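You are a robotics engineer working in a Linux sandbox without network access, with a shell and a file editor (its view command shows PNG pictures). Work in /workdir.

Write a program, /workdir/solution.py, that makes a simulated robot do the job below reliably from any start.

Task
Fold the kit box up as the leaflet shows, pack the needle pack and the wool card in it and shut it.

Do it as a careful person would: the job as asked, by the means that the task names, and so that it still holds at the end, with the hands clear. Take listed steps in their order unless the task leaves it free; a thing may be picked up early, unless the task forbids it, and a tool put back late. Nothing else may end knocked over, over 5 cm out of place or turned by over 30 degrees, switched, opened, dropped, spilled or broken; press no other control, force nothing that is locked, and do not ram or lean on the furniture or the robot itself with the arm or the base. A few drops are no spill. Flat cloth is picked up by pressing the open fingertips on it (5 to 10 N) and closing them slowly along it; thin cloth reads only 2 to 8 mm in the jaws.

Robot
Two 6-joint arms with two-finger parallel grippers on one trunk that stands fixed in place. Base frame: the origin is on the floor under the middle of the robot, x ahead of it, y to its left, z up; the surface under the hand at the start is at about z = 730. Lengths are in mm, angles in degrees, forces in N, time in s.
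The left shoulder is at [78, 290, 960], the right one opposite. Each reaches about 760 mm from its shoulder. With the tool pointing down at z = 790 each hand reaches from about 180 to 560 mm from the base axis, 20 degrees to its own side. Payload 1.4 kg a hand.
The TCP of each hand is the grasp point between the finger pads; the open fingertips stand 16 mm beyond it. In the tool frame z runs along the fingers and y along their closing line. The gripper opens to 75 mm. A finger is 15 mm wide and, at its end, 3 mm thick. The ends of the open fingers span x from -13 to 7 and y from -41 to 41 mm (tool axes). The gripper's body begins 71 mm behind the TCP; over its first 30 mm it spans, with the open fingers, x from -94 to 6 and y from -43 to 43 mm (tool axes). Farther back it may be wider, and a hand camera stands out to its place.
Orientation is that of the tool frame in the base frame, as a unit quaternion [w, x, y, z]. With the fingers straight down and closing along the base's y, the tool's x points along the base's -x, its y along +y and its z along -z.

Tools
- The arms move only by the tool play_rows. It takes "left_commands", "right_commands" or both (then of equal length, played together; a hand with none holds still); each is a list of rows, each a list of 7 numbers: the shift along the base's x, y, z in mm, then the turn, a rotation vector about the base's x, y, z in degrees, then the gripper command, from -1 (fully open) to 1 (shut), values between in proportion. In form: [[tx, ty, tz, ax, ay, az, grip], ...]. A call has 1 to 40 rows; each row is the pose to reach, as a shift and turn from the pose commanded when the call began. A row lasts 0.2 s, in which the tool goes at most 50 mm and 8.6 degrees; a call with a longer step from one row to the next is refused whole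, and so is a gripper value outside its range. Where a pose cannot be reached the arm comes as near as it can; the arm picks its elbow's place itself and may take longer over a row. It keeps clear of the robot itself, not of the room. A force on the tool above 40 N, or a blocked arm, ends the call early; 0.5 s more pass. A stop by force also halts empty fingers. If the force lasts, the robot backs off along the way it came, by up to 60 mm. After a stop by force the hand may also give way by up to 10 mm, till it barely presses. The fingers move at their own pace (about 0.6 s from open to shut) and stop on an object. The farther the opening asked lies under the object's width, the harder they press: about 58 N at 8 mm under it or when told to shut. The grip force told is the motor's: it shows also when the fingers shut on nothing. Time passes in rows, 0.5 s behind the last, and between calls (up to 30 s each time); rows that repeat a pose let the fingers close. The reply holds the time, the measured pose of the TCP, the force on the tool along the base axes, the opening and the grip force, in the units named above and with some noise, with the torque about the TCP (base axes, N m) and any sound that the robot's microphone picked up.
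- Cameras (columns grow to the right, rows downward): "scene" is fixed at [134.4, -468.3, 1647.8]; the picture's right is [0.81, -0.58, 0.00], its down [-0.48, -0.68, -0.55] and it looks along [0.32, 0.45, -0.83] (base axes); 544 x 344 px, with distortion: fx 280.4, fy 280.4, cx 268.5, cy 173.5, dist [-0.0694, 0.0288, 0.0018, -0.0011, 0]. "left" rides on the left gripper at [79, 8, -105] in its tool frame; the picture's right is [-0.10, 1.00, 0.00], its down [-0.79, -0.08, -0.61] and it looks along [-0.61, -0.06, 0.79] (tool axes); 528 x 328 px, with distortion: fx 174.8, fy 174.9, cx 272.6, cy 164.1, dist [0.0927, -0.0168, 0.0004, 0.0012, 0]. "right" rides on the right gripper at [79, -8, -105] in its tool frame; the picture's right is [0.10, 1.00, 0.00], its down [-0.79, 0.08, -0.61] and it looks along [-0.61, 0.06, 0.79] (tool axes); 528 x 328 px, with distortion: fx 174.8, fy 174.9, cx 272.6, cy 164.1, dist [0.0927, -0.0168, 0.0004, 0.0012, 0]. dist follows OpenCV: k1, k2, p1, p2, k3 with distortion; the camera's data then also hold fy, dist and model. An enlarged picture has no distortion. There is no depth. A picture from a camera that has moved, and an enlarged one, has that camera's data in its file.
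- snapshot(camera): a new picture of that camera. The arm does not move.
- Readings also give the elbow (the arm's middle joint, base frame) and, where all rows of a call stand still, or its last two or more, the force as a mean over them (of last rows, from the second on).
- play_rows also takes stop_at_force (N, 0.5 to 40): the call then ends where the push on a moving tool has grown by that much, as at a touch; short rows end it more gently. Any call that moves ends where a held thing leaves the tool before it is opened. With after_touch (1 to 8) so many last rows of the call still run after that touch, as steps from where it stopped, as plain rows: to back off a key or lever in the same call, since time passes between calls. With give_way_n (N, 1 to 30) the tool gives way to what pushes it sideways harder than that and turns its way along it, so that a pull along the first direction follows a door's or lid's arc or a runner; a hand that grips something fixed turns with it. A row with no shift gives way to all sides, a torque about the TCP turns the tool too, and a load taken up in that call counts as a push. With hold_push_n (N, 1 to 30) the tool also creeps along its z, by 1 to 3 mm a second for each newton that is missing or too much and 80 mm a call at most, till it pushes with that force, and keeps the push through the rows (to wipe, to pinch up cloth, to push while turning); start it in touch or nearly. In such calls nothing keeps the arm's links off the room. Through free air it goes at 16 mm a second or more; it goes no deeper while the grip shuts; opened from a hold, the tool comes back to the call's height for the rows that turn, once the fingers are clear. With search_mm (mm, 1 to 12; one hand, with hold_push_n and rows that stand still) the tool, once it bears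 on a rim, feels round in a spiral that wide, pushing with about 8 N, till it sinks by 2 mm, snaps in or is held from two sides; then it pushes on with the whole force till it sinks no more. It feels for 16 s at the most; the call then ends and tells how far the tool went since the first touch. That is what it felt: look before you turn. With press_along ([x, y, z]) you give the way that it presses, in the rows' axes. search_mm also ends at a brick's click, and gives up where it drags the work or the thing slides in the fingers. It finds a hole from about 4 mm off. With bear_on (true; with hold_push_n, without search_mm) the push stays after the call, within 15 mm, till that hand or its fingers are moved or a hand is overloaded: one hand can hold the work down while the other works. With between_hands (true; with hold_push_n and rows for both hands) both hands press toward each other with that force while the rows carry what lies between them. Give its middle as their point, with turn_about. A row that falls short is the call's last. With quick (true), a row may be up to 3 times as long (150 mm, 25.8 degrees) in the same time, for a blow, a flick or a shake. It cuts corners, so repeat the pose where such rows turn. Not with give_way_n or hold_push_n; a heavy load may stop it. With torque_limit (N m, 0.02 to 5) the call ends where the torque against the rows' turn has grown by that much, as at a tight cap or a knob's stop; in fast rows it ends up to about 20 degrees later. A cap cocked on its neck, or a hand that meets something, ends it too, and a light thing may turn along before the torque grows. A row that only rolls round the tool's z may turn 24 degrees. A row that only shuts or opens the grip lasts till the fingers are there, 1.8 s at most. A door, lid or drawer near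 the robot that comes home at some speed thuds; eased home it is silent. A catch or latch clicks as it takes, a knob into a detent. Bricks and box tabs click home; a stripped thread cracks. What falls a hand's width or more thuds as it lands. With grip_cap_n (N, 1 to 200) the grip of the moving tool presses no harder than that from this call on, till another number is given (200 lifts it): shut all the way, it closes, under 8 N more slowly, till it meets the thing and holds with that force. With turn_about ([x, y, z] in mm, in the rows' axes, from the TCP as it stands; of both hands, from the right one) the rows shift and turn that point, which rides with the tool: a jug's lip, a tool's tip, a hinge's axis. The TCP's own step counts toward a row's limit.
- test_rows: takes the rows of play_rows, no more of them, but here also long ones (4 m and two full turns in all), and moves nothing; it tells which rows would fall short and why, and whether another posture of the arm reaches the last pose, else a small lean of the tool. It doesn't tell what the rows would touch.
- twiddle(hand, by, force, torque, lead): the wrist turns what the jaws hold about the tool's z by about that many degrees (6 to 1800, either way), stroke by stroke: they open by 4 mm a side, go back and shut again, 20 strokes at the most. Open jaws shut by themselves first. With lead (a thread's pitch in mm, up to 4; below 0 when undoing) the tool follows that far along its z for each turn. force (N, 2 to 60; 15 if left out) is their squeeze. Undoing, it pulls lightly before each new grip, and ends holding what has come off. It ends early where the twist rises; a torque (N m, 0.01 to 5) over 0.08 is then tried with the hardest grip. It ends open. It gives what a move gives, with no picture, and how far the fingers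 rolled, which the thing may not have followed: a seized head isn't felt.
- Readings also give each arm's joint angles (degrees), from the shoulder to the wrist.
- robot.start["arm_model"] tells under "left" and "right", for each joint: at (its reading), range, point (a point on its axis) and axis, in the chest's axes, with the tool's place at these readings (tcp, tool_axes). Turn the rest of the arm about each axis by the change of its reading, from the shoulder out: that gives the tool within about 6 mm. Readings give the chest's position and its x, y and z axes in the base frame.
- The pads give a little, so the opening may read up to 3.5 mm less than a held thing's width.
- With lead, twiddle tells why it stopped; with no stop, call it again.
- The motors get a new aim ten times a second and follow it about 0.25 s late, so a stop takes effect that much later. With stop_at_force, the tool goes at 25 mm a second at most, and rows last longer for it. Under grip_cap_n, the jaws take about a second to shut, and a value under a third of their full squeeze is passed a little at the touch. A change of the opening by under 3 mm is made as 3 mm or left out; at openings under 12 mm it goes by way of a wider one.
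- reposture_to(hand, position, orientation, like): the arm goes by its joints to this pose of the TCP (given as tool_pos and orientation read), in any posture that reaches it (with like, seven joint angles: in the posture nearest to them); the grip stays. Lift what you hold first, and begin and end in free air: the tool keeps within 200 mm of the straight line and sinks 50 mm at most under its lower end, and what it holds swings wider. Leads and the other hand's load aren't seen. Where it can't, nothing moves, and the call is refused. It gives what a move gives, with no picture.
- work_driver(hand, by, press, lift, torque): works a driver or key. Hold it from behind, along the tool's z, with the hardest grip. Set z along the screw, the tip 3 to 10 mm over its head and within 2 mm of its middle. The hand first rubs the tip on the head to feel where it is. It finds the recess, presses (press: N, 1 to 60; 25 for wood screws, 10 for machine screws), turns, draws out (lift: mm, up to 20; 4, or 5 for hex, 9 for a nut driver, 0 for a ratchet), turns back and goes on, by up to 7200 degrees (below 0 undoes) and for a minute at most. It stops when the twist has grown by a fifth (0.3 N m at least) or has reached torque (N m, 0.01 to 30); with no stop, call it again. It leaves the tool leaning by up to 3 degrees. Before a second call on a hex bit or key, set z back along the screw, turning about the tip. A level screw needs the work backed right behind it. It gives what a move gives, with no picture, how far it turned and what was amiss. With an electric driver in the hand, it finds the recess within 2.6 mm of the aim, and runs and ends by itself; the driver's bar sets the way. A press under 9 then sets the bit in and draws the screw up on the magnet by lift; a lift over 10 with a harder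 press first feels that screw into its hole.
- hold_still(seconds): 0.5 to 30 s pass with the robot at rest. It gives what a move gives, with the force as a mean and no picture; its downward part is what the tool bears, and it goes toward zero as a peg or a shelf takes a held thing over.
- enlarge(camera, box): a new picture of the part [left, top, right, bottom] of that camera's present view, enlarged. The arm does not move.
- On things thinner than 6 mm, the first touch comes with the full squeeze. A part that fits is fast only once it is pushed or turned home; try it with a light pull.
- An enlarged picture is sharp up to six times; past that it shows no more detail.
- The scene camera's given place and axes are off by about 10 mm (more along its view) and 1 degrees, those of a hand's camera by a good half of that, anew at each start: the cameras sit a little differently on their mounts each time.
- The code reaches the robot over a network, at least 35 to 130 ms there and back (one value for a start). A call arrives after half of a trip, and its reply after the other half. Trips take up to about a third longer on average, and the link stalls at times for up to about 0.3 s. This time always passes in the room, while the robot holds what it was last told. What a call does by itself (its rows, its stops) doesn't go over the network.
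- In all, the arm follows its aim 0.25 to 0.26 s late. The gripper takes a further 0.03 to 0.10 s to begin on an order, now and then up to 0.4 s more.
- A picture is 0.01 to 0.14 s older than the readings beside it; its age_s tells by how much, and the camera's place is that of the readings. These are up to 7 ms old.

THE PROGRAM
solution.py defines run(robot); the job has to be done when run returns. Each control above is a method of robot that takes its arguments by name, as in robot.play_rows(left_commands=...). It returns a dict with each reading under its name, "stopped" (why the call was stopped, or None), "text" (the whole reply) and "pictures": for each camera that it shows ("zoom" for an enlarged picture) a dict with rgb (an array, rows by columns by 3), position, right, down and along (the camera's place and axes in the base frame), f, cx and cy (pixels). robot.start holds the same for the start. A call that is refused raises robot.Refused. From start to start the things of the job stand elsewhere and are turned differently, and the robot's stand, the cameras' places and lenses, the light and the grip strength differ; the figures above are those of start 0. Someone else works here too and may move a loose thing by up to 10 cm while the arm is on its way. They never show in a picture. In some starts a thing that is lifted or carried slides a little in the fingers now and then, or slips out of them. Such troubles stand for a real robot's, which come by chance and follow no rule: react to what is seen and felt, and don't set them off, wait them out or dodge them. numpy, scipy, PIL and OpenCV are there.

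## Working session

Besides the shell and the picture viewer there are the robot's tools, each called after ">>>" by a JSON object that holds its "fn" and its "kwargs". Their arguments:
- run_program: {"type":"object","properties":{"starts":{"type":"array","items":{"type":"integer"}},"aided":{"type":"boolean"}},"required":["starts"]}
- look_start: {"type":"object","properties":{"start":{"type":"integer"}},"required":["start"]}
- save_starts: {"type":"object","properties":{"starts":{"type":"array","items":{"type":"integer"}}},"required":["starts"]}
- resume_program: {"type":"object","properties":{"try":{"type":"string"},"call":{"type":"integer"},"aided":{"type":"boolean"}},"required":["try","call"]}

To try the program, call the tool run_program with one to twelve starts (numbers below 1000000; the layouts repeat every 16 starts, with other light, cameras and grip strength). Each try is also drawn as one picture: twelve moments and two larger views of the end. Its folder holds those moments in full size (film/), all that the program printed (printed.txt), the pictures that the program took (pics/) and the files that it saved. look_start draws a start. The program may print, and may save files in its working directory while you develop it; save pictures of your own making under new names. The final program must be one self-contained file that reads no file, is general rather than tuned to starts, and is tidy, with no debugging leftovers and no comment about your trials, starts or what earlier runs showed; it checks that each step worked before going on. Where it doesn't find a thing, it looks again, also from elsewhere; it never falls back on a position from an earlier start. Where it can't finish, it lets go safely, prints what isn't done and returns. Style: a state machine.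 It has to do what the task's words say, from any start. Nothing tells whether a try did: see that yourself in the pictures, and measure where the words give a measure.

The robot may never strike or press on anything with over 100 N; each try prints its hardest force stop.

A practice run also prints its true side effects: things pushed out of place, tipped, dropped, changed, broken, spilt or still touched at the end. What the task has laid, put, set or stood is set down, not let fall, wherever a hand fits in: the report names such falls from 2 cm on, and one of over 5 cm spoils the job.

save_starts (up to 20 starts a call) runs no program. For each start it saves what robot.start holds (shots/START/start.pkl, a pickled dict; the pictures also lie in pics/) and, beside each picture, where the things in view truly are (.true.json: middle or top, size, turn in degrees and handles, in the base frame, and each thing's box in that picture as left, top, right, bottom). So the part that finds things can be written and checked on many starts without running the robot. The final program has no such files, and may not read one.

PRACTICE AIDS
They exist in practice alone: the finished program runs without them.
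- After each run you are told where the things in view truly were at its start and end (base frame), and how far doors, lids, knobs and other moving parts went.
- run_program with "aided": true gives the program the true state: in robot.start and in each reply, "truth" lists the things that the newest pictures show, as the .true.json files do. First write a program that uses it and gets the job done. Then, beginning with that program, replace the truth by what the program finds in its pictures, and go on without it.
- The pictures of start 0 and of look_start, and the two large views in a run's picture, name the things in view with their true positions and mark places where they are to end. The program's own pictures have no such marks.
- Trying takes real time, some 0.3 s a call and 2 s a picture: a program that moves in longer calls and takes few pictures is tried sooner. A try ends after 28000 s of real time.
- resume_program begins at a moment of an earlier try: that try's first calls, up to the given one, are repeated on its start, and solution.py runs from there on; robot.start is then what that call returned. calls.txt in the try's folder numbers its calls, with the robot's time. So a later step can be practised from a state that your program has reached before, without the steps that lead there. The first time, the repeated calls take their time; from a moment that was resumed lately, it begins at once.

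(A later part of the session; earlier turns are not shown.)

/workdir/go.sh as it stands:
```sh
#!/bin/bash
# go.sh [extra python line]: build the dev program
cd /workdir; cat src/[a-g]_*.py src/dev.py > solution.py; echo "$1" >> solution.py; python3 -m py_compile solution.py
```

View /workdir/runs/079_start15/film.png

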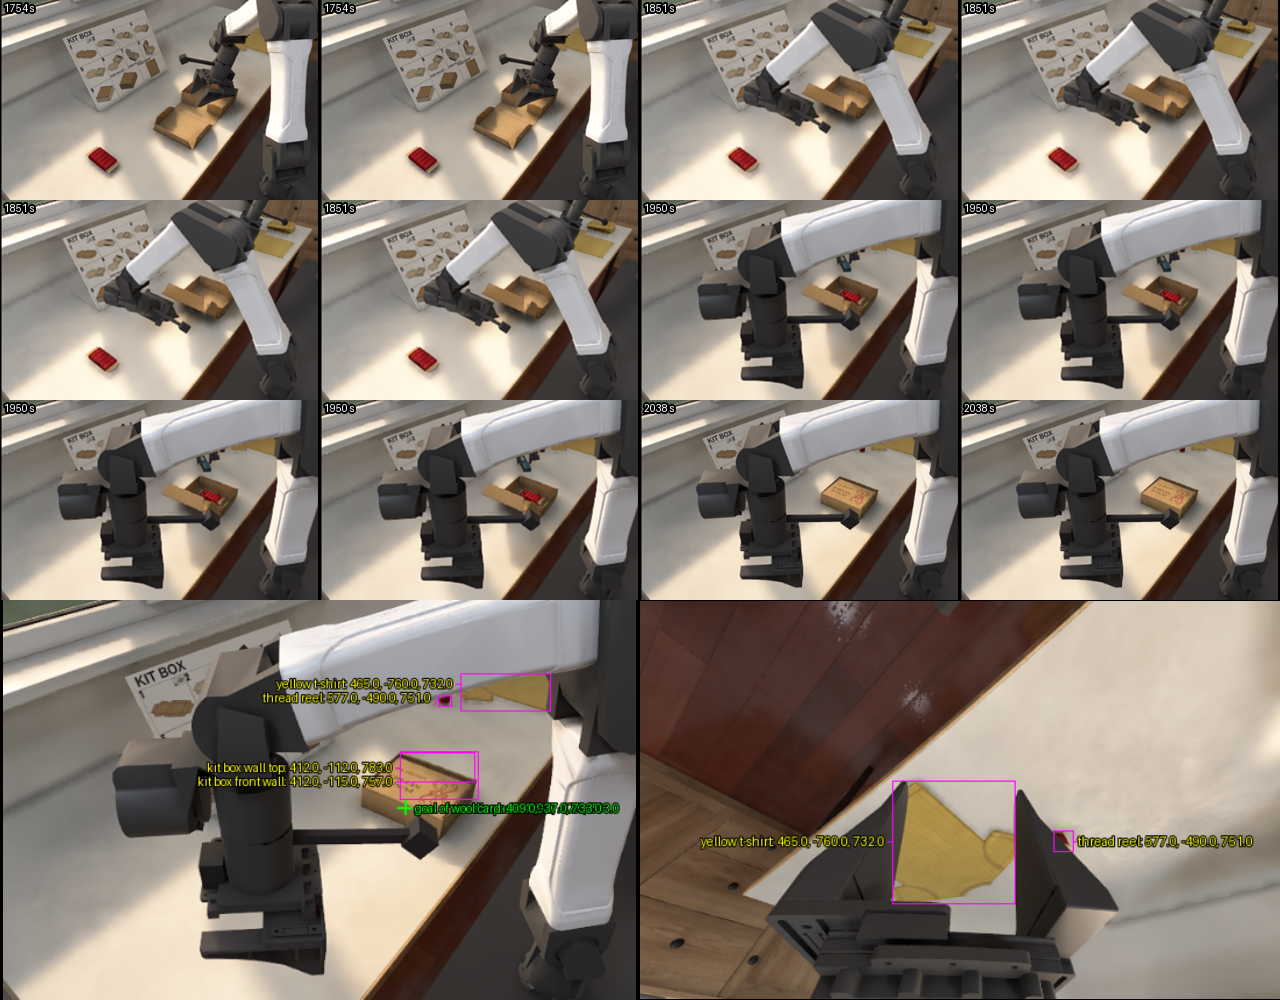

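```bash
cd /workdir && ./go.sh && nproc
```

```text
2
```

>>> {"fn": "run_program", "kwargs": {"starts": [8,2,5,0], "aided": true}}

```text
start 8: the program ran to its end; ended at 1185 s after 544 calls; force stops 1, the hardest at 40 N; side effects: none; picture: runs/080_start8/film.png
truly, at the start (base frame, mm): kit box middle [512.0, 70.0, 731.0], turned -173.0 degrees; needle pack middle [659.0, -326.0, 740.0], turned 150.0 degrees; kit box inside top [512.0, 68.0, 733.0], turned -173.0 degrees; wool card middle [578.0, 352.0, 739.0], turned -74.0 degrees; thread reel middle [677.0, -540.0, 751.0], turned -90.0 degrees; kit box lid flap middle [545.0, -220.0, 731.0], turned to 0.0 degrees (shut 90.0, open 0.0); kit box right lid wing middle [434.0, -143.0, 731.0], turned to 0.0 degrees (shut 90.0, open 0.0); yellow t-shirt middle [565.0, -810.0, 732.0], its own corners (two of the hem, then the upper outer ends) [[383.0, -945.0, 732.0], [383.0, -676.0, 735.0], [653.0, -601.0, 733.0], [653.0, -1019.0, 733.0]], the middle of its top edge [726.0, -810.0, 732.0], 100% lying open; kit box inner wall middle [493.0, 228.0, 731.0], turned to -0.0 degrees (shut 90.0, open 0.0); kit box right front ear middle [388.0, 159.0, 731.0], turned to -0.0 degrees (shut 90.0, open 0.0)
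truly, at the end (base frame, mm): kit box middle [461.0, -14.0, 732.0], turned 177.0 degrees; needle pack middle [659.0, -326.0, 740.0], turned 150.0 degrees; kit box inside top [461.0, -16.0, 733.0], turned 177.0 degrees; wool card middle [578.0, 352.0, 739.0], turned -74.0 degrees; kit box lid flap middle [444.0, -306.0, 732.0], turned to 0.6 degrees (shut 90.0, open 0.0); kit box right lid wing middle [348.0, -210.0, 732.0], turned to 0.5 degrees (shut 90.0, open 0.0); kit box lid middle [449.0, -213.0, 731.0], turned to 0.1 degrees (shut 90.0, open 0.0); kit box right back ear middle [354.0, -105.0, 757.0], turned to -32.9 degrees (shut 90.0, open 0.0)
truly, parts that move: kit box lid flap turns from 90 (shut) to 0 (open) degrees: 0 at the start, 0 to 0.7 on the way, 0.6 at the end; kit box right lid wing turns from 90 (shut) to 0 (open) degrees: 0 at the start, 0 to 0.6 on the way, 0.5 at the end; kit box inner wall turns from 90 (shut) to 0 (open) degrees: -0 at the start, -0 to 0.4 on the way, 0.2 at the end; kit box right front ear turns from 90 (shut) to 0 (open) degrees: -0 at the start, -58 to 0.1 on the way, -32.7 at the end; kit box right side turns from 90 (shut) to 0 (open) degrees: -0 at the start, -0 to 157.9 on the way, 90.7 at the end; kit box wall top turns from 90 (shut) to 0 (open) degrees: -0 at the start, -0.3 to 1.3 on the way, -0.2 at the end; kit box front wall turns from 90 (shut) to 0 (open) degrees: -0 at the start, -0.3 to 0.6 on the way, 0.1 at the end; kit box right back ear turns from 90 (shut) to 0 (open) degrees: 0 at the start, -58.3 to 0.1 on the way, -32.9 at the end
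While folding the sides up: the robot stopped a move.
While folding the sides up: the robot stopped a move.
While folding the sides up: the robot stopped a move.
While folding the sides up: the robot stopped a move.
While folding the sides up: the box does not show as it should.
While folding the ears in: the right hand cannot reach a pose that it needs.
While folding the ears in: the right hand cannot reach a pose that it needs.
While folding the ears in: the right hand cannot reach a pose that it needs.
While folding the ears in: the right hand cannot reach a pose that it needs.
While folding the ears in: the right hand cannot reach a pose that it needs.
While folding the ears in: the right hand cannot reach a pose that it needs.
While folding the ears in: the right hand cannot reach a pose that it needs.
While folding the ears in: the right hand cannot reach a pose that it needs.
While folding the ears in: the right hand cannot reach a pose that it needs.
Not done: folding the ears in, folding the front wall up, folding the wall top over, locking the inner wall, folding the wings and the flap of the lid, folding the back wall up, packing the box, shutting the lid

start 2: the program ran to its end; ended at 2378 s after 1197 calls; force stops 2, the hardest at 40 N; side effects: none; picture: runs/080_start2/film.png
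truly, at the start (base frame, mm): kit box middle [402.0, -105.0, 731.0], turned 17.0 degrees; needle pack middle [501.0, -377.0, 740.0], turned -116.0 degrees; kit box inside top [402.0, -104.0, 733.0], turned 17.0 degrees; wool card middle [514.0, 271.0, 739.0], turned -162.0 degrees; thread reel middle [527.0, -640.0, 751.0], turned -90.0 degrees; kit box lid flap middle [315.0, 173.0, 731.0], turned to 0.0 degrees (shut 90.0, open 0.0); kit box left front ear middle [326.0, -237.0, 731.0], turned to -0.0 degrees (shut 90.0, open 0.0); kit box inner wall middle [450.0, -258.0, 731.0], turned to -0.0 degrees (shut 90.0, open 0.0); kit box right lid wing middle [438.0, 118.0, 731.0], turned to 0.0 degrees (shut 90.0, open 0.0); kit box lid middle [343.0, 85.0, 731.0], turned to 0.0 degrees (shut 90.0, open 0.0); yellow t-shirt middle [415.0, -910.0, 732.0], its own corners (two of the hem, then the upper outer ends) [[233.0, -1045.0, 732.0], [233.0, -776.0, 735.0], [503.0, -701.0, 733.0], [503.0, -1119.0, 733.0]], the middle of its top edge [576.0, -910.0, 732.0], 100% lying open; kit box wall top middle [442.0, -230.0, 731.0], turned to -0.0 degrees (shut 90.0, open 0.0); kit box left lid wing middle [245.0, 57.0, 731.0], turned to 0.0 degrees (shut 90.0, open 0.0); kit box front wall middle [433.0, -203.0, 731.0], turned to -0.0 degrees (shut 90.0, open 0.0)
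truly, at the end (base frame, mm): kit box middle [393.0, -49.0, 731.0], turned 8.0 degrees; kit box inside top [393.0, -47.0, 733.0], turned 8.0 degrees; wool card middle [396.0, -68.0, 742.0], turned -171.0 degrees; thread reel middle [527.0, -640.0, 751.0], turned -90.0 degrees; kit box wall top middle [403.0, -121.0, 783.0], turned to 81.7 degrees (shut 90.0, open 0.0); kit box front wall middle [404.0, -125.0, 757.0], turned to 89.5 degrees (shut 90.0, open 0.0); kit box inner wall middle [403.0, -118.0, 758.0], turned to 97.4 degrees (shut 90.0, open 0.0)
truly, parts that move: kit box lid flap turns from 90 (shut) to 0 (open) degrees: 0 at the start, 0 to 121.4 on the way, 85 at the end; kit box left front ear turns from 90 (shut) to 0 (open) degrees: -0 at the start, -50.8 to 156.3 on the way, 89.6 at the end; kit box inner wall turns from 90 (shut) to 0 (open) degrees: -0 at the start, -2 to 109.6 on the way, 97.4 at the end; kit box right lid wing turns from 90 (shut) to 0 (open) degrees: 0 at the start, 0 to 166.5 on the way, 96.5 at the end; kit box lid turns from 90 (shut) to 0 (open) degrees: 0 at the start, -1.5 to 94.9 on the way, 94.8 at the end; kit box wall top turns from 90 (shut) to 0 (open) degrees: -0 at the start, -1.8 to 97.9 on the way, 81.7 at the end; kit box left lid wing turns from 90 (shut) to 0 (open) degrees: 0 at the start, 0 to 164.9 on the way, 90 at the end; kit box front wall turns from 90 (shut) to 0 (open) degrees: -0 at the start, -5.8 to 90.5 on the way, 89.5 at the end
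While folding the sides up: the robot stopped a move.
While folding the sides up: the robot stopped a move.
While folding the wings and the flap of the lid: the robot stopped a move.
While folding the wings and the flap of the lid: the robot stopped a move.
While folding the wings and the flap of the lid: the robot stopped a move.
The box is folded, packed and shut.

start 5: the program ran to its end; ended at 1476 s after 696 calls; force stops 0; side effects: none; picture: runs/080_start5/film.png
truly, at the start (base frame, mm): kit box middle [406.0, 194.0, 731.0], turned 174.0 degrees; needle pack middle [484.0, -218.0, 740.0], turned 29.0 degrees; kit box inside top [406.0, 193.0, 733.0], turned 174.0 degrees; wool card middle [430.0, 486.0, 739.0], turned 71.0 degrees; thread reel middle [527.0, -440.0, 751.0], turned -90.0 degrees; yellow t-shirt middle [415.0, -710.0, 732.0], its own corners (two of the hem, then the upper outer ends) [[233.0, -845.0, 732.0], [233.0, -576.0, 735.0], [503.0, -501.0, 733.0], [503.0, -919.0, 733.0]], the middle of its top edge [576.0, -710.0, 732.0], 100% lying open; kit box right front ear middle [306.0, 308.0, 731.0], turned to -0.0 degrees (shut 90.0, open 0.0); kit box inner wall middle [423.0, 353.0, 731.0], turned to -0.0 degrees (shut 90.0, open 0.0); kit box lid flap middle [376.0, -96.0, 731.0], turned to 0.0 degrees (shut 90.0, open 0.0); kit box wall top middle [420.0, 325.0, 731.0], turned to -0.0 degrees (shut 90.0, open 0.0); kit box front wall middle [417.0, 296.0, 731.0], turned to -0.0 degrees (shut 90.0, open 0.0)
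truly, at the end (base frame, mm): kit box middle [409.0, 43.0, 732.0], turned 178.0 degrees; needle pack middle [481.0, -358.0, 740.0], turned 29.0 degrees; kit box inside top [409.0, 41.0, 733.0], turned 178.0 degrees; wool card middle [430.0, 486.0, 739.0], turned 71.0 degrees; thread reel middle [527.0, -440.0, 751.0], turned -90.0 degrees; kit box lid flap middle [399.0, -249.0, 732.0], turned to 0.3 degrees (shut 90.0, open 0.0); yellow t-shirt middle [415.0, -710.0, 732.0], its own corners (two of the hem, then the upper outer ends) [[233.0, -845.0, 732.0], [233.0, -576.0, 735.0], [503.0, -501.0, 733.0], [503.0, -919.0, 733.0]], the middle of its top edge [576.0, -710.0, 732.0], 100% lying open; kit box right lid wing middle [300.0, -156.0, 732.0], turned to 0.3 degrees (shut 90.0, open 0.0); kit box inner wall middle [413.0, 154.0, 803.0], turned to 12.2 degrees (shut 90.0, open 0.0); kit box wall top middle [413.0, 152.0, 775.0], turned to 23.5 degrees (shut 90.0, open 0.0); kit box lid middle [402.0, -156.0, 731.0], turned to 0.0 degrees (shut 90.0, open 0.0); kit box right front ear middle [354.0, 117.0, 758.0], turned to 91.3 degrees (shut 90.0, open 0.0); kit box front wall middle [413.0, 135.0, 752.0], turned to 51.5 degrees (shut 90.0, open 0.0)
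truly, parts that move: kit box right front ear turns from 90 (shut) to 0 (open) degrees: -0 at the start, -55 to 156.6 on the way, 91.3 at the end; kit box inner wall turns from 90 (shut) to 0 (open) degrees: -0 at the start, -0.5 to 55.3 on the way, 12.2 at the end; kit box lid flap turns from 90 (shut) to 0 (open) degrees: 0 at the start, 0 to 0.4 on the way, 0.3 at the end; kit box wall top turns from 90 (shut) to 0 (open) degrees: -0 at the start, -1.6 to 45.1 on the way, 23.5 at the end; kit box front wall turns from 90 (shut) to 0 (open) degrees: -0 at the start, -4.2 to 90.6 on the way, 51.5 at the end; kit box right side turns from 90 (shut) to 0 (open) degrees: -0 at the start, -0 to 156.7 on the way, 89 at the end; kit box right back ear turns from 90 (shut) to 0 (open) degrees: 0 at the start, -55.3 to 156.7 on the way, 91.1 at the end; kit box back wall turns from 90 (shut) to 0 (open) degrees: -0 at the start, -1.7 to 1.1 on the way, -0 at the end
While folding the sides up: the robot stopped a move.
Not done: folding the wall top over, locking the inner wall, folding the wings and the flap of the lid, folding the back wall up, packing the box, shutting the lid

start 0: the program ran to its end; ended at 2196 s after 1136 calls; force stops 0; side effects: none; picture: runs/080_start0/film.png
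truly, at the start (base frame, mm): kit box middle [518.0, 38.0, 731.0], turned 3.0 degrees; needle pack middle [576.0, -267.0, 740.0], turned -43.0 degrees; kit box inside top [518.0, 39.0, 733.0], turned 3.0 degrees; wool card middle [592.0, 423.0, 739.0], turned 131.0 degrees; kit box left back ear middle [401.0, 133.0, 731.0], turned to 0.0 degrees (shut 90.0, open 0.0); kit box left lid wing middle [406.0, 235.0, 731.0], turned to 0.0 degrees (shut 90.0, open 0.0); kit box left side middle [406.0, 32.0, 731.0], turned to -0.0 degrees (shut 90.0, open 0.0); thread reel middle [627.0, -540.0, 751.0], turned -90.0 degrees; kit box back wall middle [513.0, 140.0, 731.0], turned to -0.0 degrees (shut 90.0, open 0.0); kit box lid middle [508.0, 237.0, 731.0], turned to 0.0 degrees (shut 90.0, open 0.0); kit box left front ear middle [412.0, -71.0, 731.0], turned to -0.0 degrees (shut 90.0, open 0.0); kit box lid flap middle [503.0, 329.0, 731.0], turned to 0.0 degrees (shut 90.0, open 0.0); yellow t-shirt middle [515.0, -810.0, 732.0], its own corners (two of the hem, then the upper outer ends) [[333.0, -945.0, 732.0], [333.0, -676.0, 735.0], [603.0, -601.0, 733.0], [603.0, -1019.0, 733.0]], the middle of its top edge [676.0, -810.0, 732.0], 100% lying open; kit box front wall middle [523.0, -65.0, 731.0], turned to -0.0 degrees (shut 90.0, open 0.0); kit box right lid wing middle [609.0, 245.0, 731.0], turned to 0.0 degrees (shut 90.0, open 0.0); kit box right back ear middle [625.0, 145.0, 731.0], turned to 0.0 degrees (shut 90.0, open 0.0)
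truly, at the end (base frame, mm): kit box middle [415.0, -38.0, 731.0], turned 4.0 degrees; needle pack middle [417.0, -2.0, 743.0], turned 4.0 degrees; kit box inside top [415.0, -36.0, 733.0], turned 4.0 degrees; wool card middle [411.0, -58.0, 742.0], turned -176.0 degrees; kit box left front ear middle [363.0, -115.0, 757.0], turned to 89.6 degrees (shut 90.0, open 0.0); thread reel middle [627.0, -540.0, 751.0], turned -90.0 degrees; kit box wall top middle [420.0, -111.0, 783.0], turned to 81.0 degrees (shut 90.0, open 0.0); kit box front wall middle [420.0, -114.0, 757.0], turned to 89.5 degrees (shut 90.0, open 0.0)
truly, parts that move: kit box left back ear turns from 90 (shut) to 0 (open) degrees: 0 at the start, -51.4 to 156.4 on the way, 90.1 at the end; kit box left lid wing turns from 90 (shut) to 0 (open) degrees: 0 at the start, 0 to 166.1 on the way, 90.2 at the end; kit box left side turns from 90 (shut) to 0 (open) degrees: -0 at the start, -0 to 155.7 on the way, 89.7 at the end; kit box back wall turns from 90 (shut) to 0 (open) degrees: -0 at the start, -2.7 to 90.5 on the way, 87.8 at the end; kit box lid turns from 90 (shut) to 0 (open) degrees: 0 at the start, -0.9 to 94.9 on the way, 94.8 at the end; kit box left front ear turns from 90 (shut) to 0 (open) degrees: -0 at the start, -51.1 to 157.3 on the way, 89.6 at the end; kit box lid flap turns from 90 (shut) to 0 (open) degrees: 0 at the start, 0 to 140.3 on the way, 85 at the end; kit box front wall turns from 90 (shut) to 0 (open) degrees: -0 at the start, -3.2 to 90.6 on the way, 89.5 at the end
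While folding the sides up: the robot stopped a move.
While folding the wings and the flap of the lid: the robot stopped a move.
While folding the wings and the flap of the lid: the robot stopped a move.
The box is folded, packed and shut.
```

```bash
cd /workdir; cut -c1-220 runs/080_start8/log.txt | head -90
```

```text
== find_blank #0 t=0 real=0 [512, 70] -173.0 t0 
== calibrate #4 t=7.9 real=5 [512, 70] -173.0 t0 
  NOTE survey_picture/travel:1028  left hand out of reach, approached as far as the arm can: row 12 (row 12: the arm would meet the robot's body;
  NOTE survey_picture/travel:1031  left hand out of reach, approached as far as the arm can: row 1 (row 1: the arm would meet the robot's body; s
  calib 20 [1.8 2.6 1.9 2.3 2.2 4.7 3.  2.6 1.6 2.9 1.6 1.7 1.6 2.9 2.3 0.4 1.2 1.9 1.8 1.5]
  edge 365.0 far 701 find_things [ 526.7   62.5 -174.3] [512, 70] -173.0 t0 
== find_things #47 t=102.5 real=62 [512, 70] -173.0 t0 
  found wool card [596.9 344.2] 106 [18.9 -7.8 -0.5] calls 5
  found needle pack [ 670.  -337.5] 149 [ 11.  -11.5  -1.1] calls 2
  see r (527,63,-174) err[14.7 -7.1 -1.5] q1.00/148/1
== make_room #58 t=135.6 real=75 [512, 70] -173.0 t0 
== sides #58 t=135.6 real=75 [512, 70] -173.0 t0 
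  slide to (420,120,177)
  see r (430,113,178) err[15.9 -6.2 -1.1] q0.98/129/1
  stroke ls l cam+1 tilt0 roll33 d10 peak39 N14 room13
  see l (432,115,178) err[15.7 -4.4 -0.6] ls=10/10 q0.88/266/2
  stroke ls l cam+1 tilt0 roll33 d13 peak51 N14 room13
  NOTE sides/stroke:1315 row 1 (left hand): the force on the tool passed its limit at 40 N (the readings are from after the stop); the commanded pose is now the measured one
  TROUBLE Trouble('the robot stopped a move') ['sides:1795', 'stroke:1315', 'move:360', 'move_both:369', 'play:405']
  see r (432,112,178) err[16.1 -6.5 -1.5] ls=10/10 rs=-1/0 q0.98/258/2
  slide to (420,120,177)
  see r (423,119,177) err[16.4 -6.3 -0.9] q0.99/135/1
  stroke ls l cam-1 tilt15 roll33 d13 peak52 N16 room25
  NOTE sides/stroke:1315 row 3 (left hand): the arm was blocked (hand on something o
  TROUBLE Trouble('the robot stopped a move') ['sides:1795', 'stroke:1315', 'move:360', 'move_both:369', 'play:405']
  see r (421,118,177) err[16.5 -6.8 -1. ] ls=18/20 rs=-1/0 q0.99/266/2
  stroke ls l cam-1 tilt0 roll33 d15 peak61 N23 room23
  see l (419,120,178) err[15.2 -4.7 -0.5] ls=28/29 q0.91/248/2
  stroke ls l cam-1 tilt0 roll45 d15 peak88 N16 room25
  NOTE sides/stroke:1315 row 2 (left hand): the arm was blocked (hand on something o
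  TROUBLE Trouble('the robot stopped a move') ['sides:1795', 'stroke:1315', 'move:360', 'move_both:369', 'play:405']
  see r (416,118,178) err[15.7 -6.3 -1.1] ls=30/33 rs=-1/0 q0.98/243/2
  stroke ls l cam-1 tilt0 roll45 d16 peak91 N17 room26
  NOTE sides/stroke:1315 row 2 (left hand): the arm was blocked (hand on something o
  TROUBLE Trouble('the robot stopped a move') ['sides:1795', 'stroke:1315', 'move:360', 'move_both:369', 'play:405']
  see r (411,117,178) err[15.5 -6.2 -1.7] ls=35/37 rs=-1/0 q0.99/246/2
  slide to (420,120,177)
  see r (414,119,178) err[15.4 -5.6 -1.2] q0.99/123/1
  stroke ls l cam-1 tilt0 roll39 d18 peak92 N20 room27
  see l (415,120,178) err[15.1 -5.  -0.9] ls=49/51 q0.86/230/2
  sweep_side #264-281
  see l (410,120,180) err[15.5 -4.8 -1. ] ls=89/88 lfe=-20/-20 lbe=-19/-20 q0.83/206/2
  slide to (475,80,177)
  see r (485,74,177) err[16.  -8.5 -1.1] q0.94/260/2
  stroke rs l cam-1 tilt28 roll33 d10 peak39 N23 room9
  NOTE look/travel:1028  left hand out of reach, approached as far as the arm can: row 10 (row 10: the arm would meet the robot's body;
  NOTE look/travel:1031  left hand out of reach, approached as far as the arm can: row 1 (row 1: the arm would meet the robot's body; s
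  TROUBLE Trouble('the box does not show as it should') ['sides:1795', 'w:1989', 'look:1111']
  see r (486,76,177) err[15.8 -5.7 -1.4] ls=91/87 rs=17/14 q0.86/398/3
  slide to (475,80,177)
  see r (484,74,176) err[16.8 -9.4 -0.6] q0.93/252/2
  stroke rs l cam-1 tilt28 roll33 d14 peak59 N23 room7
  see l (489,77,176) err[16.6 -5.1 -0.8] rs=27/28 q0.84/311/2
  stroke rs l cam-1 tilt28 roll33 d14 peak71 N23 room5
  see l (491,77,176) err[16.7 -5.3 -1. ] rs=34/35 q0.80/408/3
  stroke rs l cam-1 tilt15 roll28 d17 peak74 N23 room6
  see l (490,77,176) err[15.8 -5.3 -0.9] rs=45/45 q0.93/289/2
  stroke rs l cam-1 tilt28 roll28 d23 peak130 N23 room11
  see l (489,77,176) err[14.9 -4.8 -0.7] rs=74/73 q0.97/293/2
  sweep_side #441-455
  see l (489,77,176) err[15.2 -4.7 -0.9] rs=91/91 rfe=-33/-33 rbe=-31/-33 q0.93/336/2
== ears #462 t=972.3 real=527 [474, 82] 177.0 t0 lbe=-20 lfe=-20 ls=87 rbe=-33 rfe=-33 rs=91
  slide to (470,-20,177)
  see r (474,-21,176) err[12.  -5.9 -1.2] q0.93/141/1
  TROUBLE Trouble('the right hand cannot reach a pose that it needs') ['ears:1816', 'fold_ears:1807', 'w:1989', 'fold_ear:1373', 'move:360', 'move_both:366']
  see r (474,-21,175) err[12.6 -7.1 -1.5] lfe=-22/-20 rfe=-34/-33 lbe=3/2 rbe=-37/-33 q0.89/279/2
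  TROUBLE Trouble('the right hand cannot reach a pose that it needs') ['ears:1816', 'fold_ears:1804', 'travel:1028', 'move:360', 'move_both:366']
  see r (474,-21,175) err[12.8 -7.  -1.6] lfe=-22/-20 rfe=-34/-33 lbe=2/2 rbe=-34/-33 q0.93/287/2
  TROUBLE Trouble('the right hand cannot reach a pose that it needs') ['ears:1816', 'fold_ears:1804', 'travel:1028', 'move:360', 'move_both:366']
  see r (474,-21,175) err[12.7 -6.9 -1.5] lfe=-22/-20 rfe=-34/-33 lbe=2/2 rbe=-34/-33 q0.92/287/2
  TROUBLE Trouble('the right hand cannot reach a pose that it needs') ['ears:1816', 'fold_ears:1804', 'travel:1028', 'move:360', 'move_both:366']
  see r (474,-21,175) err[12.9 -6.8 -1.5] lfe=-22/-20 rfe=-34/-33 lbe=2/2 rbe=-34/-33 q0.92/281/2
  TROUBLE Trouble('the right hand cannot reach a pose that it needs') ['ears:1816', 'fold_ears:1804', 'travel:1028', 'move:360', 'move_both:366']
  see r (474,-21,175) err[12.6 -7.1 -1.6] lfe=-22/-20 rfe=-34/-33 lbe=2/2 rbe=-34/-33 q0.92/287/2
  TROUBLE Trouble('the right hand cannot reach a pose that it needs') ['ears:1816', 'fold_ears:1804', 'travel:1028', 'move:360', 'move_both:366']
  see r (474,-21,175) err[12.8 -6.9 -1.5] lfe=-22/-20 rfe=-34/-33 lbe=3/2 rbe=-34/-33 q0.92/285/2
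  TROUBLE Trouble('the right hand cannot reach a pose that it needs') ['ears:1816', 'fold_ears:1804', 'travel:1028', 'move:360', 'move_both:366']
  see r (474,-21,175) err[12.6 -6.8 -1.6] lfe=-22/-20 rfe=-34/-33 lbe=3/2 rbe=-34/-33 q0.92/284/2
  TROUBLE Trouble('the right hand cannot reach a pose that it needs') ['ears:1816', 'fold_ears:1804', 'travel:1028', 'move:360', 'move_both:366']
  see r (474,-21,175) err[12.8 -6.8 -1.5] lfe=-22/-20 rfe=-34/-33 lbe=2/2 rbe=-34/-33 q0.92/284/2
  TROUBLE Trouble('the right hand cannot reach a pose that it needs') ['ears:1816', 'fold_ears:1804', 'travel:1028', 'move:360', 'move_both:366']
END ears #544 t=1185.0 real=636 [461, -14] 177.0 t0 lfe=-20 ls=88 rbe=-33 rfe=-33 rs=91 ([578.0, 352.0, 739.0], -74.0) ([659.0, -326.0, 740.0], 150.0)
```

```bash
cd /workdir && cut -c1-220 runs/080_start5/log.txt | head -90
```

```text
== find_blank #0 t=0 real=0 [406, 194] 174.0 t0 
== calibrate #4 t=8.2 real=6 [406, 194] 174.0 t0 
  NOTE survey_picture/travel:1028  left hand out of reach, approached as far as the arm can: row 11 (row 11: the arm would meet the robot's body;
  NOTE survey_picture/travel:1028  right hand out of reach, approached as far as the arm can: row 20 (row 20: the arm would meet the robot's body
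  NOTE survey_picture/travel:1031  right hand out of reach, approached as far as the arm can: row 1 (row 1: the arm would meet the robot's body; 
  calib 15 [1.8 1.5 1.1 2.9 1.3 1.8 2.3 1.7 1.9 0.8 1.4 3.3 2.1 2.6 3.7]
  edge 210.0 far 581 find_things [409.8 193.2 174.2] [409, 192] 174.0 t0 
== find_things #55 t=114.9 real=67 [409, 192] 174.0 t0 
  found wool card [432.9 485.4] 72 [ 2.9 -0.6  0.5] calls 3
  found needle pack [ 487.6 -219.3] 29 [ 3.6 -1.3  0.5] calls 2
  see r (413,192,174) err[3.6 0.4 0.3] q0.93/127/1
== make_room #64 t=140.5 real=78 [409, 192] 174.0 t0 
  shove needle pack ('right', array([   0., -140.,    0.]))
  found needle pack [ 486.5 -361.3] 30 [ 5.5 -3.3  0.5] calls 4
== sides #79 t=168.3 real=90 [409, 192] 174.0 t0 
  slide to (390,120,177)
  see r (389,123,178) err[ 2.6  2.  -0.2] q0.99/190/1
  stroke ls l cam-1 tilt0 roll33 d10 peak39 N22 room29
  NOTE sides/stroke:1315 row 2 (left hand): the arm was blocked (hand on something o
  TROUBLE Trouble('the robot stopped a move') ['sides:1795', 'stroke:1315', 'move:360', 'move_both:369', 'play:405']
  see r (385,120,178) err[ 3.9 -1.4  0.3] ls=7/8 rs=-1/0 q0.97/288/2
  stroke ls l cam-1 tilt0 roll33 d13 peak48 N23 room30
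  see l (382,118,180) err[ 5.1 -2.6  0.5] ls=19/19 q0.99/301/2
  stroke ls l cam-1 tilt0 roll33 d15 peak62 N23 room37
  see l (374,118,180) err[ 4.4 -2.2  0.4] ls=25/25 q0.99/299/2
  stroke ls l cam-1 tilt0 roll33 d17 peak70 N23 room39
  see l (366,117,181) err[ 3.1 -2.7  0.3] ls=32/31 q0.98/316/2
  slide to (390,120,177)
  see r (394,126,178) err[ 3.   0.6 -0.4] q1.00/161/1
  stroke ls l cam-1 tilt0 roll45 d16 peak95 N17 room30
  see l (394,123,178) err[ 3.2 -2.7 -0.1] ls=58/55 q0.96/269/2
  sweep_side #229-250
  see l (387,122,180) err[ 3.8 -2.1  0.7] ls=89/87 lfe=-17/-16 lbe=-16/-16 q0.98/324/2
  stroke rs r cam+1 tilt15 roll33 d10 peak39 N23 room8
  see r (385,123,180) err[ 3.1 -0.9  0.9] rs=15/16 q0.87/288/2
  stroke rs r cam+1 tilt15 roll33 d14 peak57 N23 room5
  see r (382,124,179) err[3.2 0.4 0.3] rs=27/27 q1.00/268/2
  stroke rs l cam-1 tilt0 roll33 d14 peak70 N23 room18
  see l (384,123,179) err[ 3.2 -0.9  0.5] rs=33/33 q0.97/282/2
  stroke rs l cam-1 tilt0 roll45 d17 peak97 N23 room4
  see l (384,123,180) err[3.1 0.3 0.5] rs=55/54 q1.00/346/2
  sweep_side #343-361
  see l (384,123,179) err[1.9 0.2 0.2] rs=90/90 rfe=-30/-30 rbe=-30/-30 q0.95/342/2
== ears #369 t=743.0 real=407 [382, 123] 179.0 t0 lbe=-16 lfe=-16 ls=87 rbe=-30 rfe=-30 rs=90
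  slide to (385,-10,177)
  see r (384,-11,177) err[ 3.7 -2.3 -0.1] q1.00/168/1
  fold_ear #390-403
  fold_ear #403-414
  see r (384,-11,177) err[ 4.1 -1.9  0.1] lbe=94/92 rbe=90/92 ls=88/88 rs=88/89 q0.98/487/3
  slide to (405,50,177)
  see r (403,45,177) err[ 3.3  0.9 -0. ] q0.97/139/1
  fold_ear #446-460
  fold_ear #460-471
  NOTE look/travel:1028  left hand out of reach, approached as far as the arm can: row 4 (row 4: the arm would meet the robot's body; s
  see l (402,41,177) err[ 1.8 -2.7  0.1] lfe=92/92 rfe=90/92 ls=89/88 rs=90/89 q0.98/369/3
== front_wall #483 t=1037.6 real=581 [400, 44] 177.0 t0 lbe=91 lfe=92 ls=88 rbe=92 rfe=92 rs=89
  stroke iw l cam-1 tilt0 roll33 d6 peak37 N23 room29
  see l (407,41,177) err[ 3.6 -1.6  0.3] iw=10/10 q0.96/385/2
  stroke iw l cam-1 tilt0 roll33 d6 peak47 N23 room28
  see l (408,42,177) err[ 5.1 -1.6  0.2] iw=16/18 q0.95/411/2
  stroke iw l cam-1 tilt0 roll33 d6 peak53 N23 room28
  see l (413,39,178) err[ 4.6 -2.8  0.1] iw=23/26 q0.94/429/2
  pull_front #543-561
  see l (411,37,178) err[ 2.9 -4.7  0.2] fw=49/50 iw=29/27 q0.97/487/2
== wall_top #569 t=1208.6 real=670 [408, 42] 178.0 t0 fw=50 iw=27 lbe=91 lfe=92 ls=88 rbe=91 rfe=91 rs=89
  bend_wall_top #569-591
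  see l (411,37,178) err[ 3.5 -4.6  0.1] fw=48/51 iw=1/17 wt=33/16 q0.98/535/2
  bend_wall_top #597-613
  see l (412,38,178) err[ 3.  -4.3  0.1] fw=49/51 iw=0/14 wt=33/17 q0.98/542/2
  bend_wall_top #618-639
  see l (412,37,178) err[ 3.3 -5.6  0.1] fw=49/51 iw=1/14 wt=32/18 q0.96/756/3
  bend_wall_top #646-664
  see l (412,38,178) err[ 3. -5.  0.] fw=49/52 iw=1/13 wt=33/19 q0.98/533/2
  bend_wall_top #669-689
  see l (412,38,178) err[ 3.1 -5.  -0. ] fw=50/52 iw=5/12 wt=32/24 q0.98/531/2
END wall_top #696 t=1476.4 real=805 [409, 43] 178.0 t0 fw=52 iw=12 lbe=91 lfe=92 ls=88 rbe=91 rfe=91 rs=89 wt=24 ([430.0, 486.0, 739.0], 71.0) ([481.0, -358.0, 740.0], 29.0)
```

```bash
cd /workdir && cut -c1-200 runs/080_start2/log.txt | sed 's/  */ /g'
```

```text
== find_blank #0 t=0 real=0 [402, -105] 17.0 t0 
== calibrate #4 t=7.9 real=5 [402, -105] 17.0 t0 
 NOTE survey_picture/travel:1028 left hand out of reach, approached as far as the arm can: row 11 (row 11: the arm would meet the robot's body;
 NOTE survey_picture/travel:1031 left hand out of reach, approached as far as the arm can: row 1 (row 1: the arm would meet the robot's body; s
 NOTE survey_picture/travel:1028 right hand out of reach, approached as far as the arm can: row 17 (row 17: the arm would meet the robot's body
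 NOTE survey_picture/travel:1031 right hand out of reach, approached as far as the arm can: row 1 (row 1: the arm would meet the robot's body; 
 calib 14 [1.7 1.5 1.4 1.8 2.2 1.7 1.8 2.5 0.7 2.6 1.3 1.7 1. 1.6]
 edge 205.0 far 591 find_things [401.7 -97.2 17.8] [402, -105] 17.0 t0 
== find_things #50 t=103.5 real=62 [402, -105] 17.0 t0 
 found wool card [511.5 283.9] 18 [-2.5 12.9 0.1] calls 3
 found needle pack [ 501. -370.3] 64 [-0. 6.7 0.3] calls 3
 see l (402,-100,18) err[0.5 5. 1. ] q0.99/170/1
== make_room #59 t=126.5 real=72 [402, -105] 17.0 t0 
 shove wool card ('left', array([ 0., 100., 0.]))
 found wool card [509.2 387. ] 19 [-3.8 13. -0.3] calls 3
== sides #70 t=147.9 real=82 [402, -105] 17.0 t0 
 slide to (385,-110,3)
 see l (393,-108,6) err[-0.4 5.8 0.6] q1.00/164/1
 stroke rs r cam-1 tilt0 roll33 d10 peak39 N19 room26
 see r (388,-105,5) err[-0.4 8.6 -0. ] rs=12/12 q0.99/313/2
 stroke rs r cam-1 tilt0 roll33 d14 peak54 N21 room28
 NOTE sides/stroke:1315 row 1 (right hand): the force on the tool passed its limit at 40 N (the readings are from after the stop); the commanded pose is now the measured one
 TROUBLE Trouble('the robot stopped a move') ['sides:1795', 'stroke:1315', 'move:360', 'move_both:369', 'play:405']
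 see l (390,-106,5) err[1.7 8.1 1.1] ls=-1/0 rs=12/12 q0.97/285/2
 stroke rs r cam-1 tilt0 roll33 d14 peak53 N20 room27
 see r (387,-105,5) err[-0.1 8. 0.5] rs=21/21 q0.99/305/2
 stroke rs r cam-1 tilt0 roll33 d16 peak65 N21 room31
 see r (380,-106,5) err[-0. 8.4 0.5] rs=28/27 q0.99/305/2
 stroke rs r cam-1 tilt0 roll45 d15 peak87 N17 room30
 see r (367,-108,4) err[-1. 7.5 0.3] rs=42/39 q1.00/313/2
 slide to (385,-110,3)
 see l (383,-110,4) err[0.5 5.8 1. ] q0.97/153/1
 stroke rs r cam-1 tilt0 roll33 d21 peak130 N22 room35
 see r (382,-108,4) err[-0.8 7.9 0.7] rs=68/66 q0.99/287/2
 sweep_side #235-250
 see r (380,-108,3) err[-1.5 8.6 0.1] rs=90/89 rfe=-21/-20 rbe=-19/-20 q0.97/324/2
 slide to (400,-100,3)
 see l (397,-104,3) err[-0.7 5. 0.1] q0.94/128/1
 stroke ls r cam-1 tilt0 roll33 d10 peak39 N23 room14
 NOTE sides/stroke:1315 row 2 (right hand): the force on the tool passed its limit at 40 N (the readings are from after the stop); the commanded pose is now the measured one
 TROUBLE Trouble('the robot stopped a move') ['sides:1795', 'stroke:1315', 'move:360', 'move_both:369', 'play:405']
 see l (399,-100,3) err[0.4 8.8 0.2] ls=14/15 rs=88/88 q0.94/303/2
 stroke ls r cam-1 tilt0 roll33 d14 peak56 N23 room15
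 see r (405,-100,3) err[-0.2 7.7 0.5] ls=25/26 q0.99/401/2
 stroke ls r cam-1 tilt0 roll33 d17 peak70 N23 room15
 see r (410,-99,4) err[-0.2 7.4 -0. ] ls=31/31 q0.99/397/2
 stroke ls r cam-1 tilt28 roll45 d16 peak92 N23 room8
 see r (420,-94,4) err[-0.4 6.9 0.7] ls=40/40 q1.00/372/2
 slide to (400,-100,3)
 see l (399,-99,3) err[ 1. 8.1 -0.2] q0.96/161/1
 stroke ls r cam-1 tilt0 roll33 d20 peak130 N23 room15
 see r (396,-100,3) err[-1.2 7.1 -0.2] ls=76/75 q1.00/396/2
 sweep_side #393-412
 see l (399,-98,3) err[1.1 8.7 0.9] ls=91/90 lfe=-28/-28 lbe=-29/-28 q0.96/355/2
== ears #418 t=845.4 real=460 [398, -107] 2.0 t0 lbe=-28 lfe=-28 ls=90 rbe=-20 rfe=-20 rs=88
 slide to (380,0,3)
 see l (379,3,3) err[-0.4 8.5 -0.2] q0.92/164/1
 fold_ear #438-449
 fold_ear #449-463
 see l (377,1,3) err[-0.8 6.4 0.2] rbe=90/92 lbe=90/89 rs=87/88 ls=88/88 q0.90/493/3
 slide to (405,-50,3)
 see l (402,-51,3) err[-0.6 5. 0.7] q0.93/129/1
 fold_ear #498-512
 fold_ear #512-523
 see r (402,-50,3) err[-1.6 5.6 -0. ] rfe=93/91 lfe=90/92 rs=88/86 ls=88/88 q0.96/366/3
== front_wall #534 t=1129.9 real=626 [404, -56] 3.0 t0 lbe=88 lfe=92 ls=88 rbe=92 rfe=91 rs=86
 stroke iw r cam-1 tilt0 roll33 d6 peak37 N23 room30
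 see r (403,-53,3) err[-0.8 5.7 0.4] iw=12/10 q0.97/343/2
 stroke iw r cam-1 tilt0 roll33 d6 peak49 N23 room31
 see r (407,-54,3) err[-0.5 6.2 0.7] iw=20/20 q0.97/360/2
 stroke iw r cam-1 tilt0 roll33 d6 peak57 N23 room30
 see r (407,-53,3) err[-0.4 6.4 0.7] iw=26/25 q0.97/361/2
 pull_front #595-617
 see r (406,-47,3) err[-3.1 10.3 0.2] fw=47/48 iw=28/26 q0.97/405/2
== wall_top #625 t=1291.2 real=717 [409, -57] 3.0 t0 fw=48 iw=26 lbe=88 lfe=91 ls=88 rbe=91 rfe=91 rs=87
 bend_wall_top #625-647
 see r (407,-47,3) err[-2.4 10.3 0.4] fw=49/51 iw=-1/14 wt=32/15 q0.99/561/2
 bend_wall_top #653-674
 see r (406,-47,3) err[-3. 9.7 0.3] fw=48/51 iw=1/13 wt=35/21 q0.98/561/2
 bend_wall_top #680-702
 see r (409,-48,3) err[-0.3 8.9 0.2] fw=47/48 iw=0/8 wt=46/39 q0.97/770/3
== inner_wall #710 t=1464.6 real=795 [409, -57] 3.0 t0 fw=48 iw=8 lbe=88 lfe=91 ls=88 rbe=91 rfe=91 rs=87 wt=39
 NOTE inner_wall/lock_front:1457 heard: click, click
 lock_front #710-741
 see r (409,-47,4) err[0.1 9.6 0.6] fw=89/90 q0.90/309/2
 see r (407,-48,3) err[-2.4 9.5 0.4] fw=89/90 rs=90/89 ls=92/90 rbe=93/91 lbe=90/88 q0.98/382/2
== lid_creases #755 t=1546.2 real=834 [409, -57] 3.0 t0 fw=90 iw=98 lbe=88 lfe=90 ls=90 rbe=91 rfe=90 rs=89 wt=80
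 stroke rlw l cam+1 tilt0 roll33 d10 peak40 N21 room32
 NOTE lid_creases/stroke:1315 row 2 (left hand): the arm was blocked (hand on something o
 TROUBLE Trouble('the robot stopped a move') ['lid_creases:1860', 'stroke:1315', 'move:360', 'move_both:369', 'play:405']
 see l (405,-49,5) err[0.4 8.7 0.8] llw=-0/0 rlw=19/18 lf=1/0 q0.97/387/2
 slide to (390,-50,3)
 see l (396,-53,4) err[-1. 5. -0.2] q0.97/147/1
 stroke rlw l cam+1 tilt0 roll33 d22 peak70 N23 room41
 see l (393,-53,5) err[-0.4 6.7 0.4] rlw=29/28 q0.93/245/2
 stroke rlw l cam+1 tilt0 roll45 d22 peak156 N22 room39
 NOTE lid_creases/stroke:1315 row 2 (left hand): the arm was blocked (hand on something o
 TROUBLE Trouble('the robot stopped a move') ['lid_creases:1860', 'stroke:1315', 'move:360', 'move_both:369', 'play:405']
 see l (388,-56,8) err[-0.4 7.4 0.6] llw=0/0 rlw=36/36 lf=2/0 q0.97/365/2
 slide to (390,-50,3)
 see l (392,-51,3) err[-1.5 4.5 0.4] q0.98/150/1
 stroke rlw l cam+1 tilt0 roll45 d24 peak159 N19 room38
 NOTE lid_creases/stroke:1315 row 1 (left hand): the arm was blocked; the commanded pose 
 TROUBLE Trouble('the robot stopped a move') ['lid_creases:1860', 'stroke:1315', 'move:360', 'move_both:369', 'play:405']
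 see l (371,-52,15) err[-1.3 7.7 -0.2] llw=-1/0 rlw=66/67 lf=2/0 q0.96/331/2
 slide to (390,-50,3)
 see l (393,-49,8) err[-1.4 5.1 0.3] q0.98/147/1
 stroke rlw l cam+1 tilt0 roll45 d41 peak167 N23 room35
 see l (390,-45,8) err[-4.5 9.5 -0. ] rlw=99/97 q0.89/251/2
 stroke llw l cam+1 tilt0 roll33 d10 peak40 N23 room12
 see l (394,-47,8) err[0.3 7.1 0.1] llw=16/15 q0.94/361/2
 stroke llw l cam+1 tilt0 roll33 d21 peak66 N23 room14
 see l (393,-47,8) err[-0.3 6.9 -0.1] llw=31/30 q0.91/357/2
 stroke llw l cam+1 tilt0 roll45 d22 peak157 N23 room9
 see l (389,-44,8) err[-4.9 9.4 0.2] llw=86/85 q0.93/425/2
 stroke llw l cam+1 tilt0 roll45 d44 peak167 N23 room5
 see l (390,-43,8) err[-3.1 9.9 0.1] llw=96/96 q0.94/410/2
 stroke lf l cam-1 tilt0 roll33 d12 peak44 N23 room36
 see l (392,-42,8) err[-1.1 9.7 0.1] lf=20/16 q0.95/452/2
 stroke lf l cam-1 tilt0 roll33 d24 peak73 N23 room34
 see l (392,-45,8) err[-2.2 9.5 0.1] lf=29/26 q0.95/455/2
 stroke lf l cam-1 tilt0 roll33 d23 peak85 N23 room33
 see l (394,-51,8) err[-0.8 7. 0.5] lf=34/33 q0.99/547/2
 stroke lf l cam-1 tilt0 roll33 d25 peak128 N23 room32
 see l (393,-50,8) err[-2.4 7.2 0.4] lf=68/69 q0.95/427/2
== back_wall #1075 t=2123.3 real=1104 [395, -57] 8.0 t0 fw=90 iw=98 lbe=88 lfe=90 llw=96 ls=90 lf=69 rbe=91 rfe=90 rlw=97 rs=89 wt=81
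 lift_lid #1075-1090
 see l (394,-52,9) err[-0.8 5.8 0.6] bw=12/11 l=-1/-1 q0.94/342/2
 sweep_lid #1097-1112
 see l (394,-52,9) err[-0.9 5.6 0.6] bw=43/41 l=-2/0 q0.88/307/2
== pack #1119 t=2230.2 real=1144 [395, -58] 8.0 t0 bw=41 fw=90 iw=98 lbe=90 lfe=90 llw=90 ls=90 lf=68 rbe=91 rfe=90 rlw=97 rs=89 wt=81
 found wool card [508.7 387.3] 19 [-4.3 13.3 0.2] calls 3
 transfer wool card left [ 1.6 0.6 -9.8]
 see l (393,-53,9) err[-2. 5.1 1.2] q0.86/138/1
 inside wool card True ([398.0, -78.0, 742.0], -171.0, 0)
 found needle pack [ 500.4 -370.1] 64 [-0.6 6.9 0.1] calls 2
 transfer needle pack right [-0.8 -1.6 -9.8]
 see r (392,-49,9) err[-2.9 9.2 0.7] q0.84/122/1
 inside needle pack True ([389.0, -24.0, 743.0], 9.0, 0)
== shut #1161 t=2313.0 real=1174 [395, -58] 8.0 t0 bw=41 fw=90 iw=98 lbe=90 lfe=90 llw=90 ls=90 lf=68 rbe=91 rfe=90 rlw=97 rs=89 wt=81
 shut_lid #1161-1188
 see r (393,-41,8) err[-0.3 7.9 0.3] bw=88/88 l=87/95 q0.88/403/2
END None #1197 t=2377.8 real=1199 [393, -49] 8.0 t0 bw=88 fw=90 iw=97 lbe=90 lfe=90 llw=90 ls=90 l=95 lf=85 rbe=90 rfe=90 rlw=96 rs=90 wt=82 ([396.0, -68.0, 742.0], -171.0) ([388.0, -14.0, 743.0], 9.0
```

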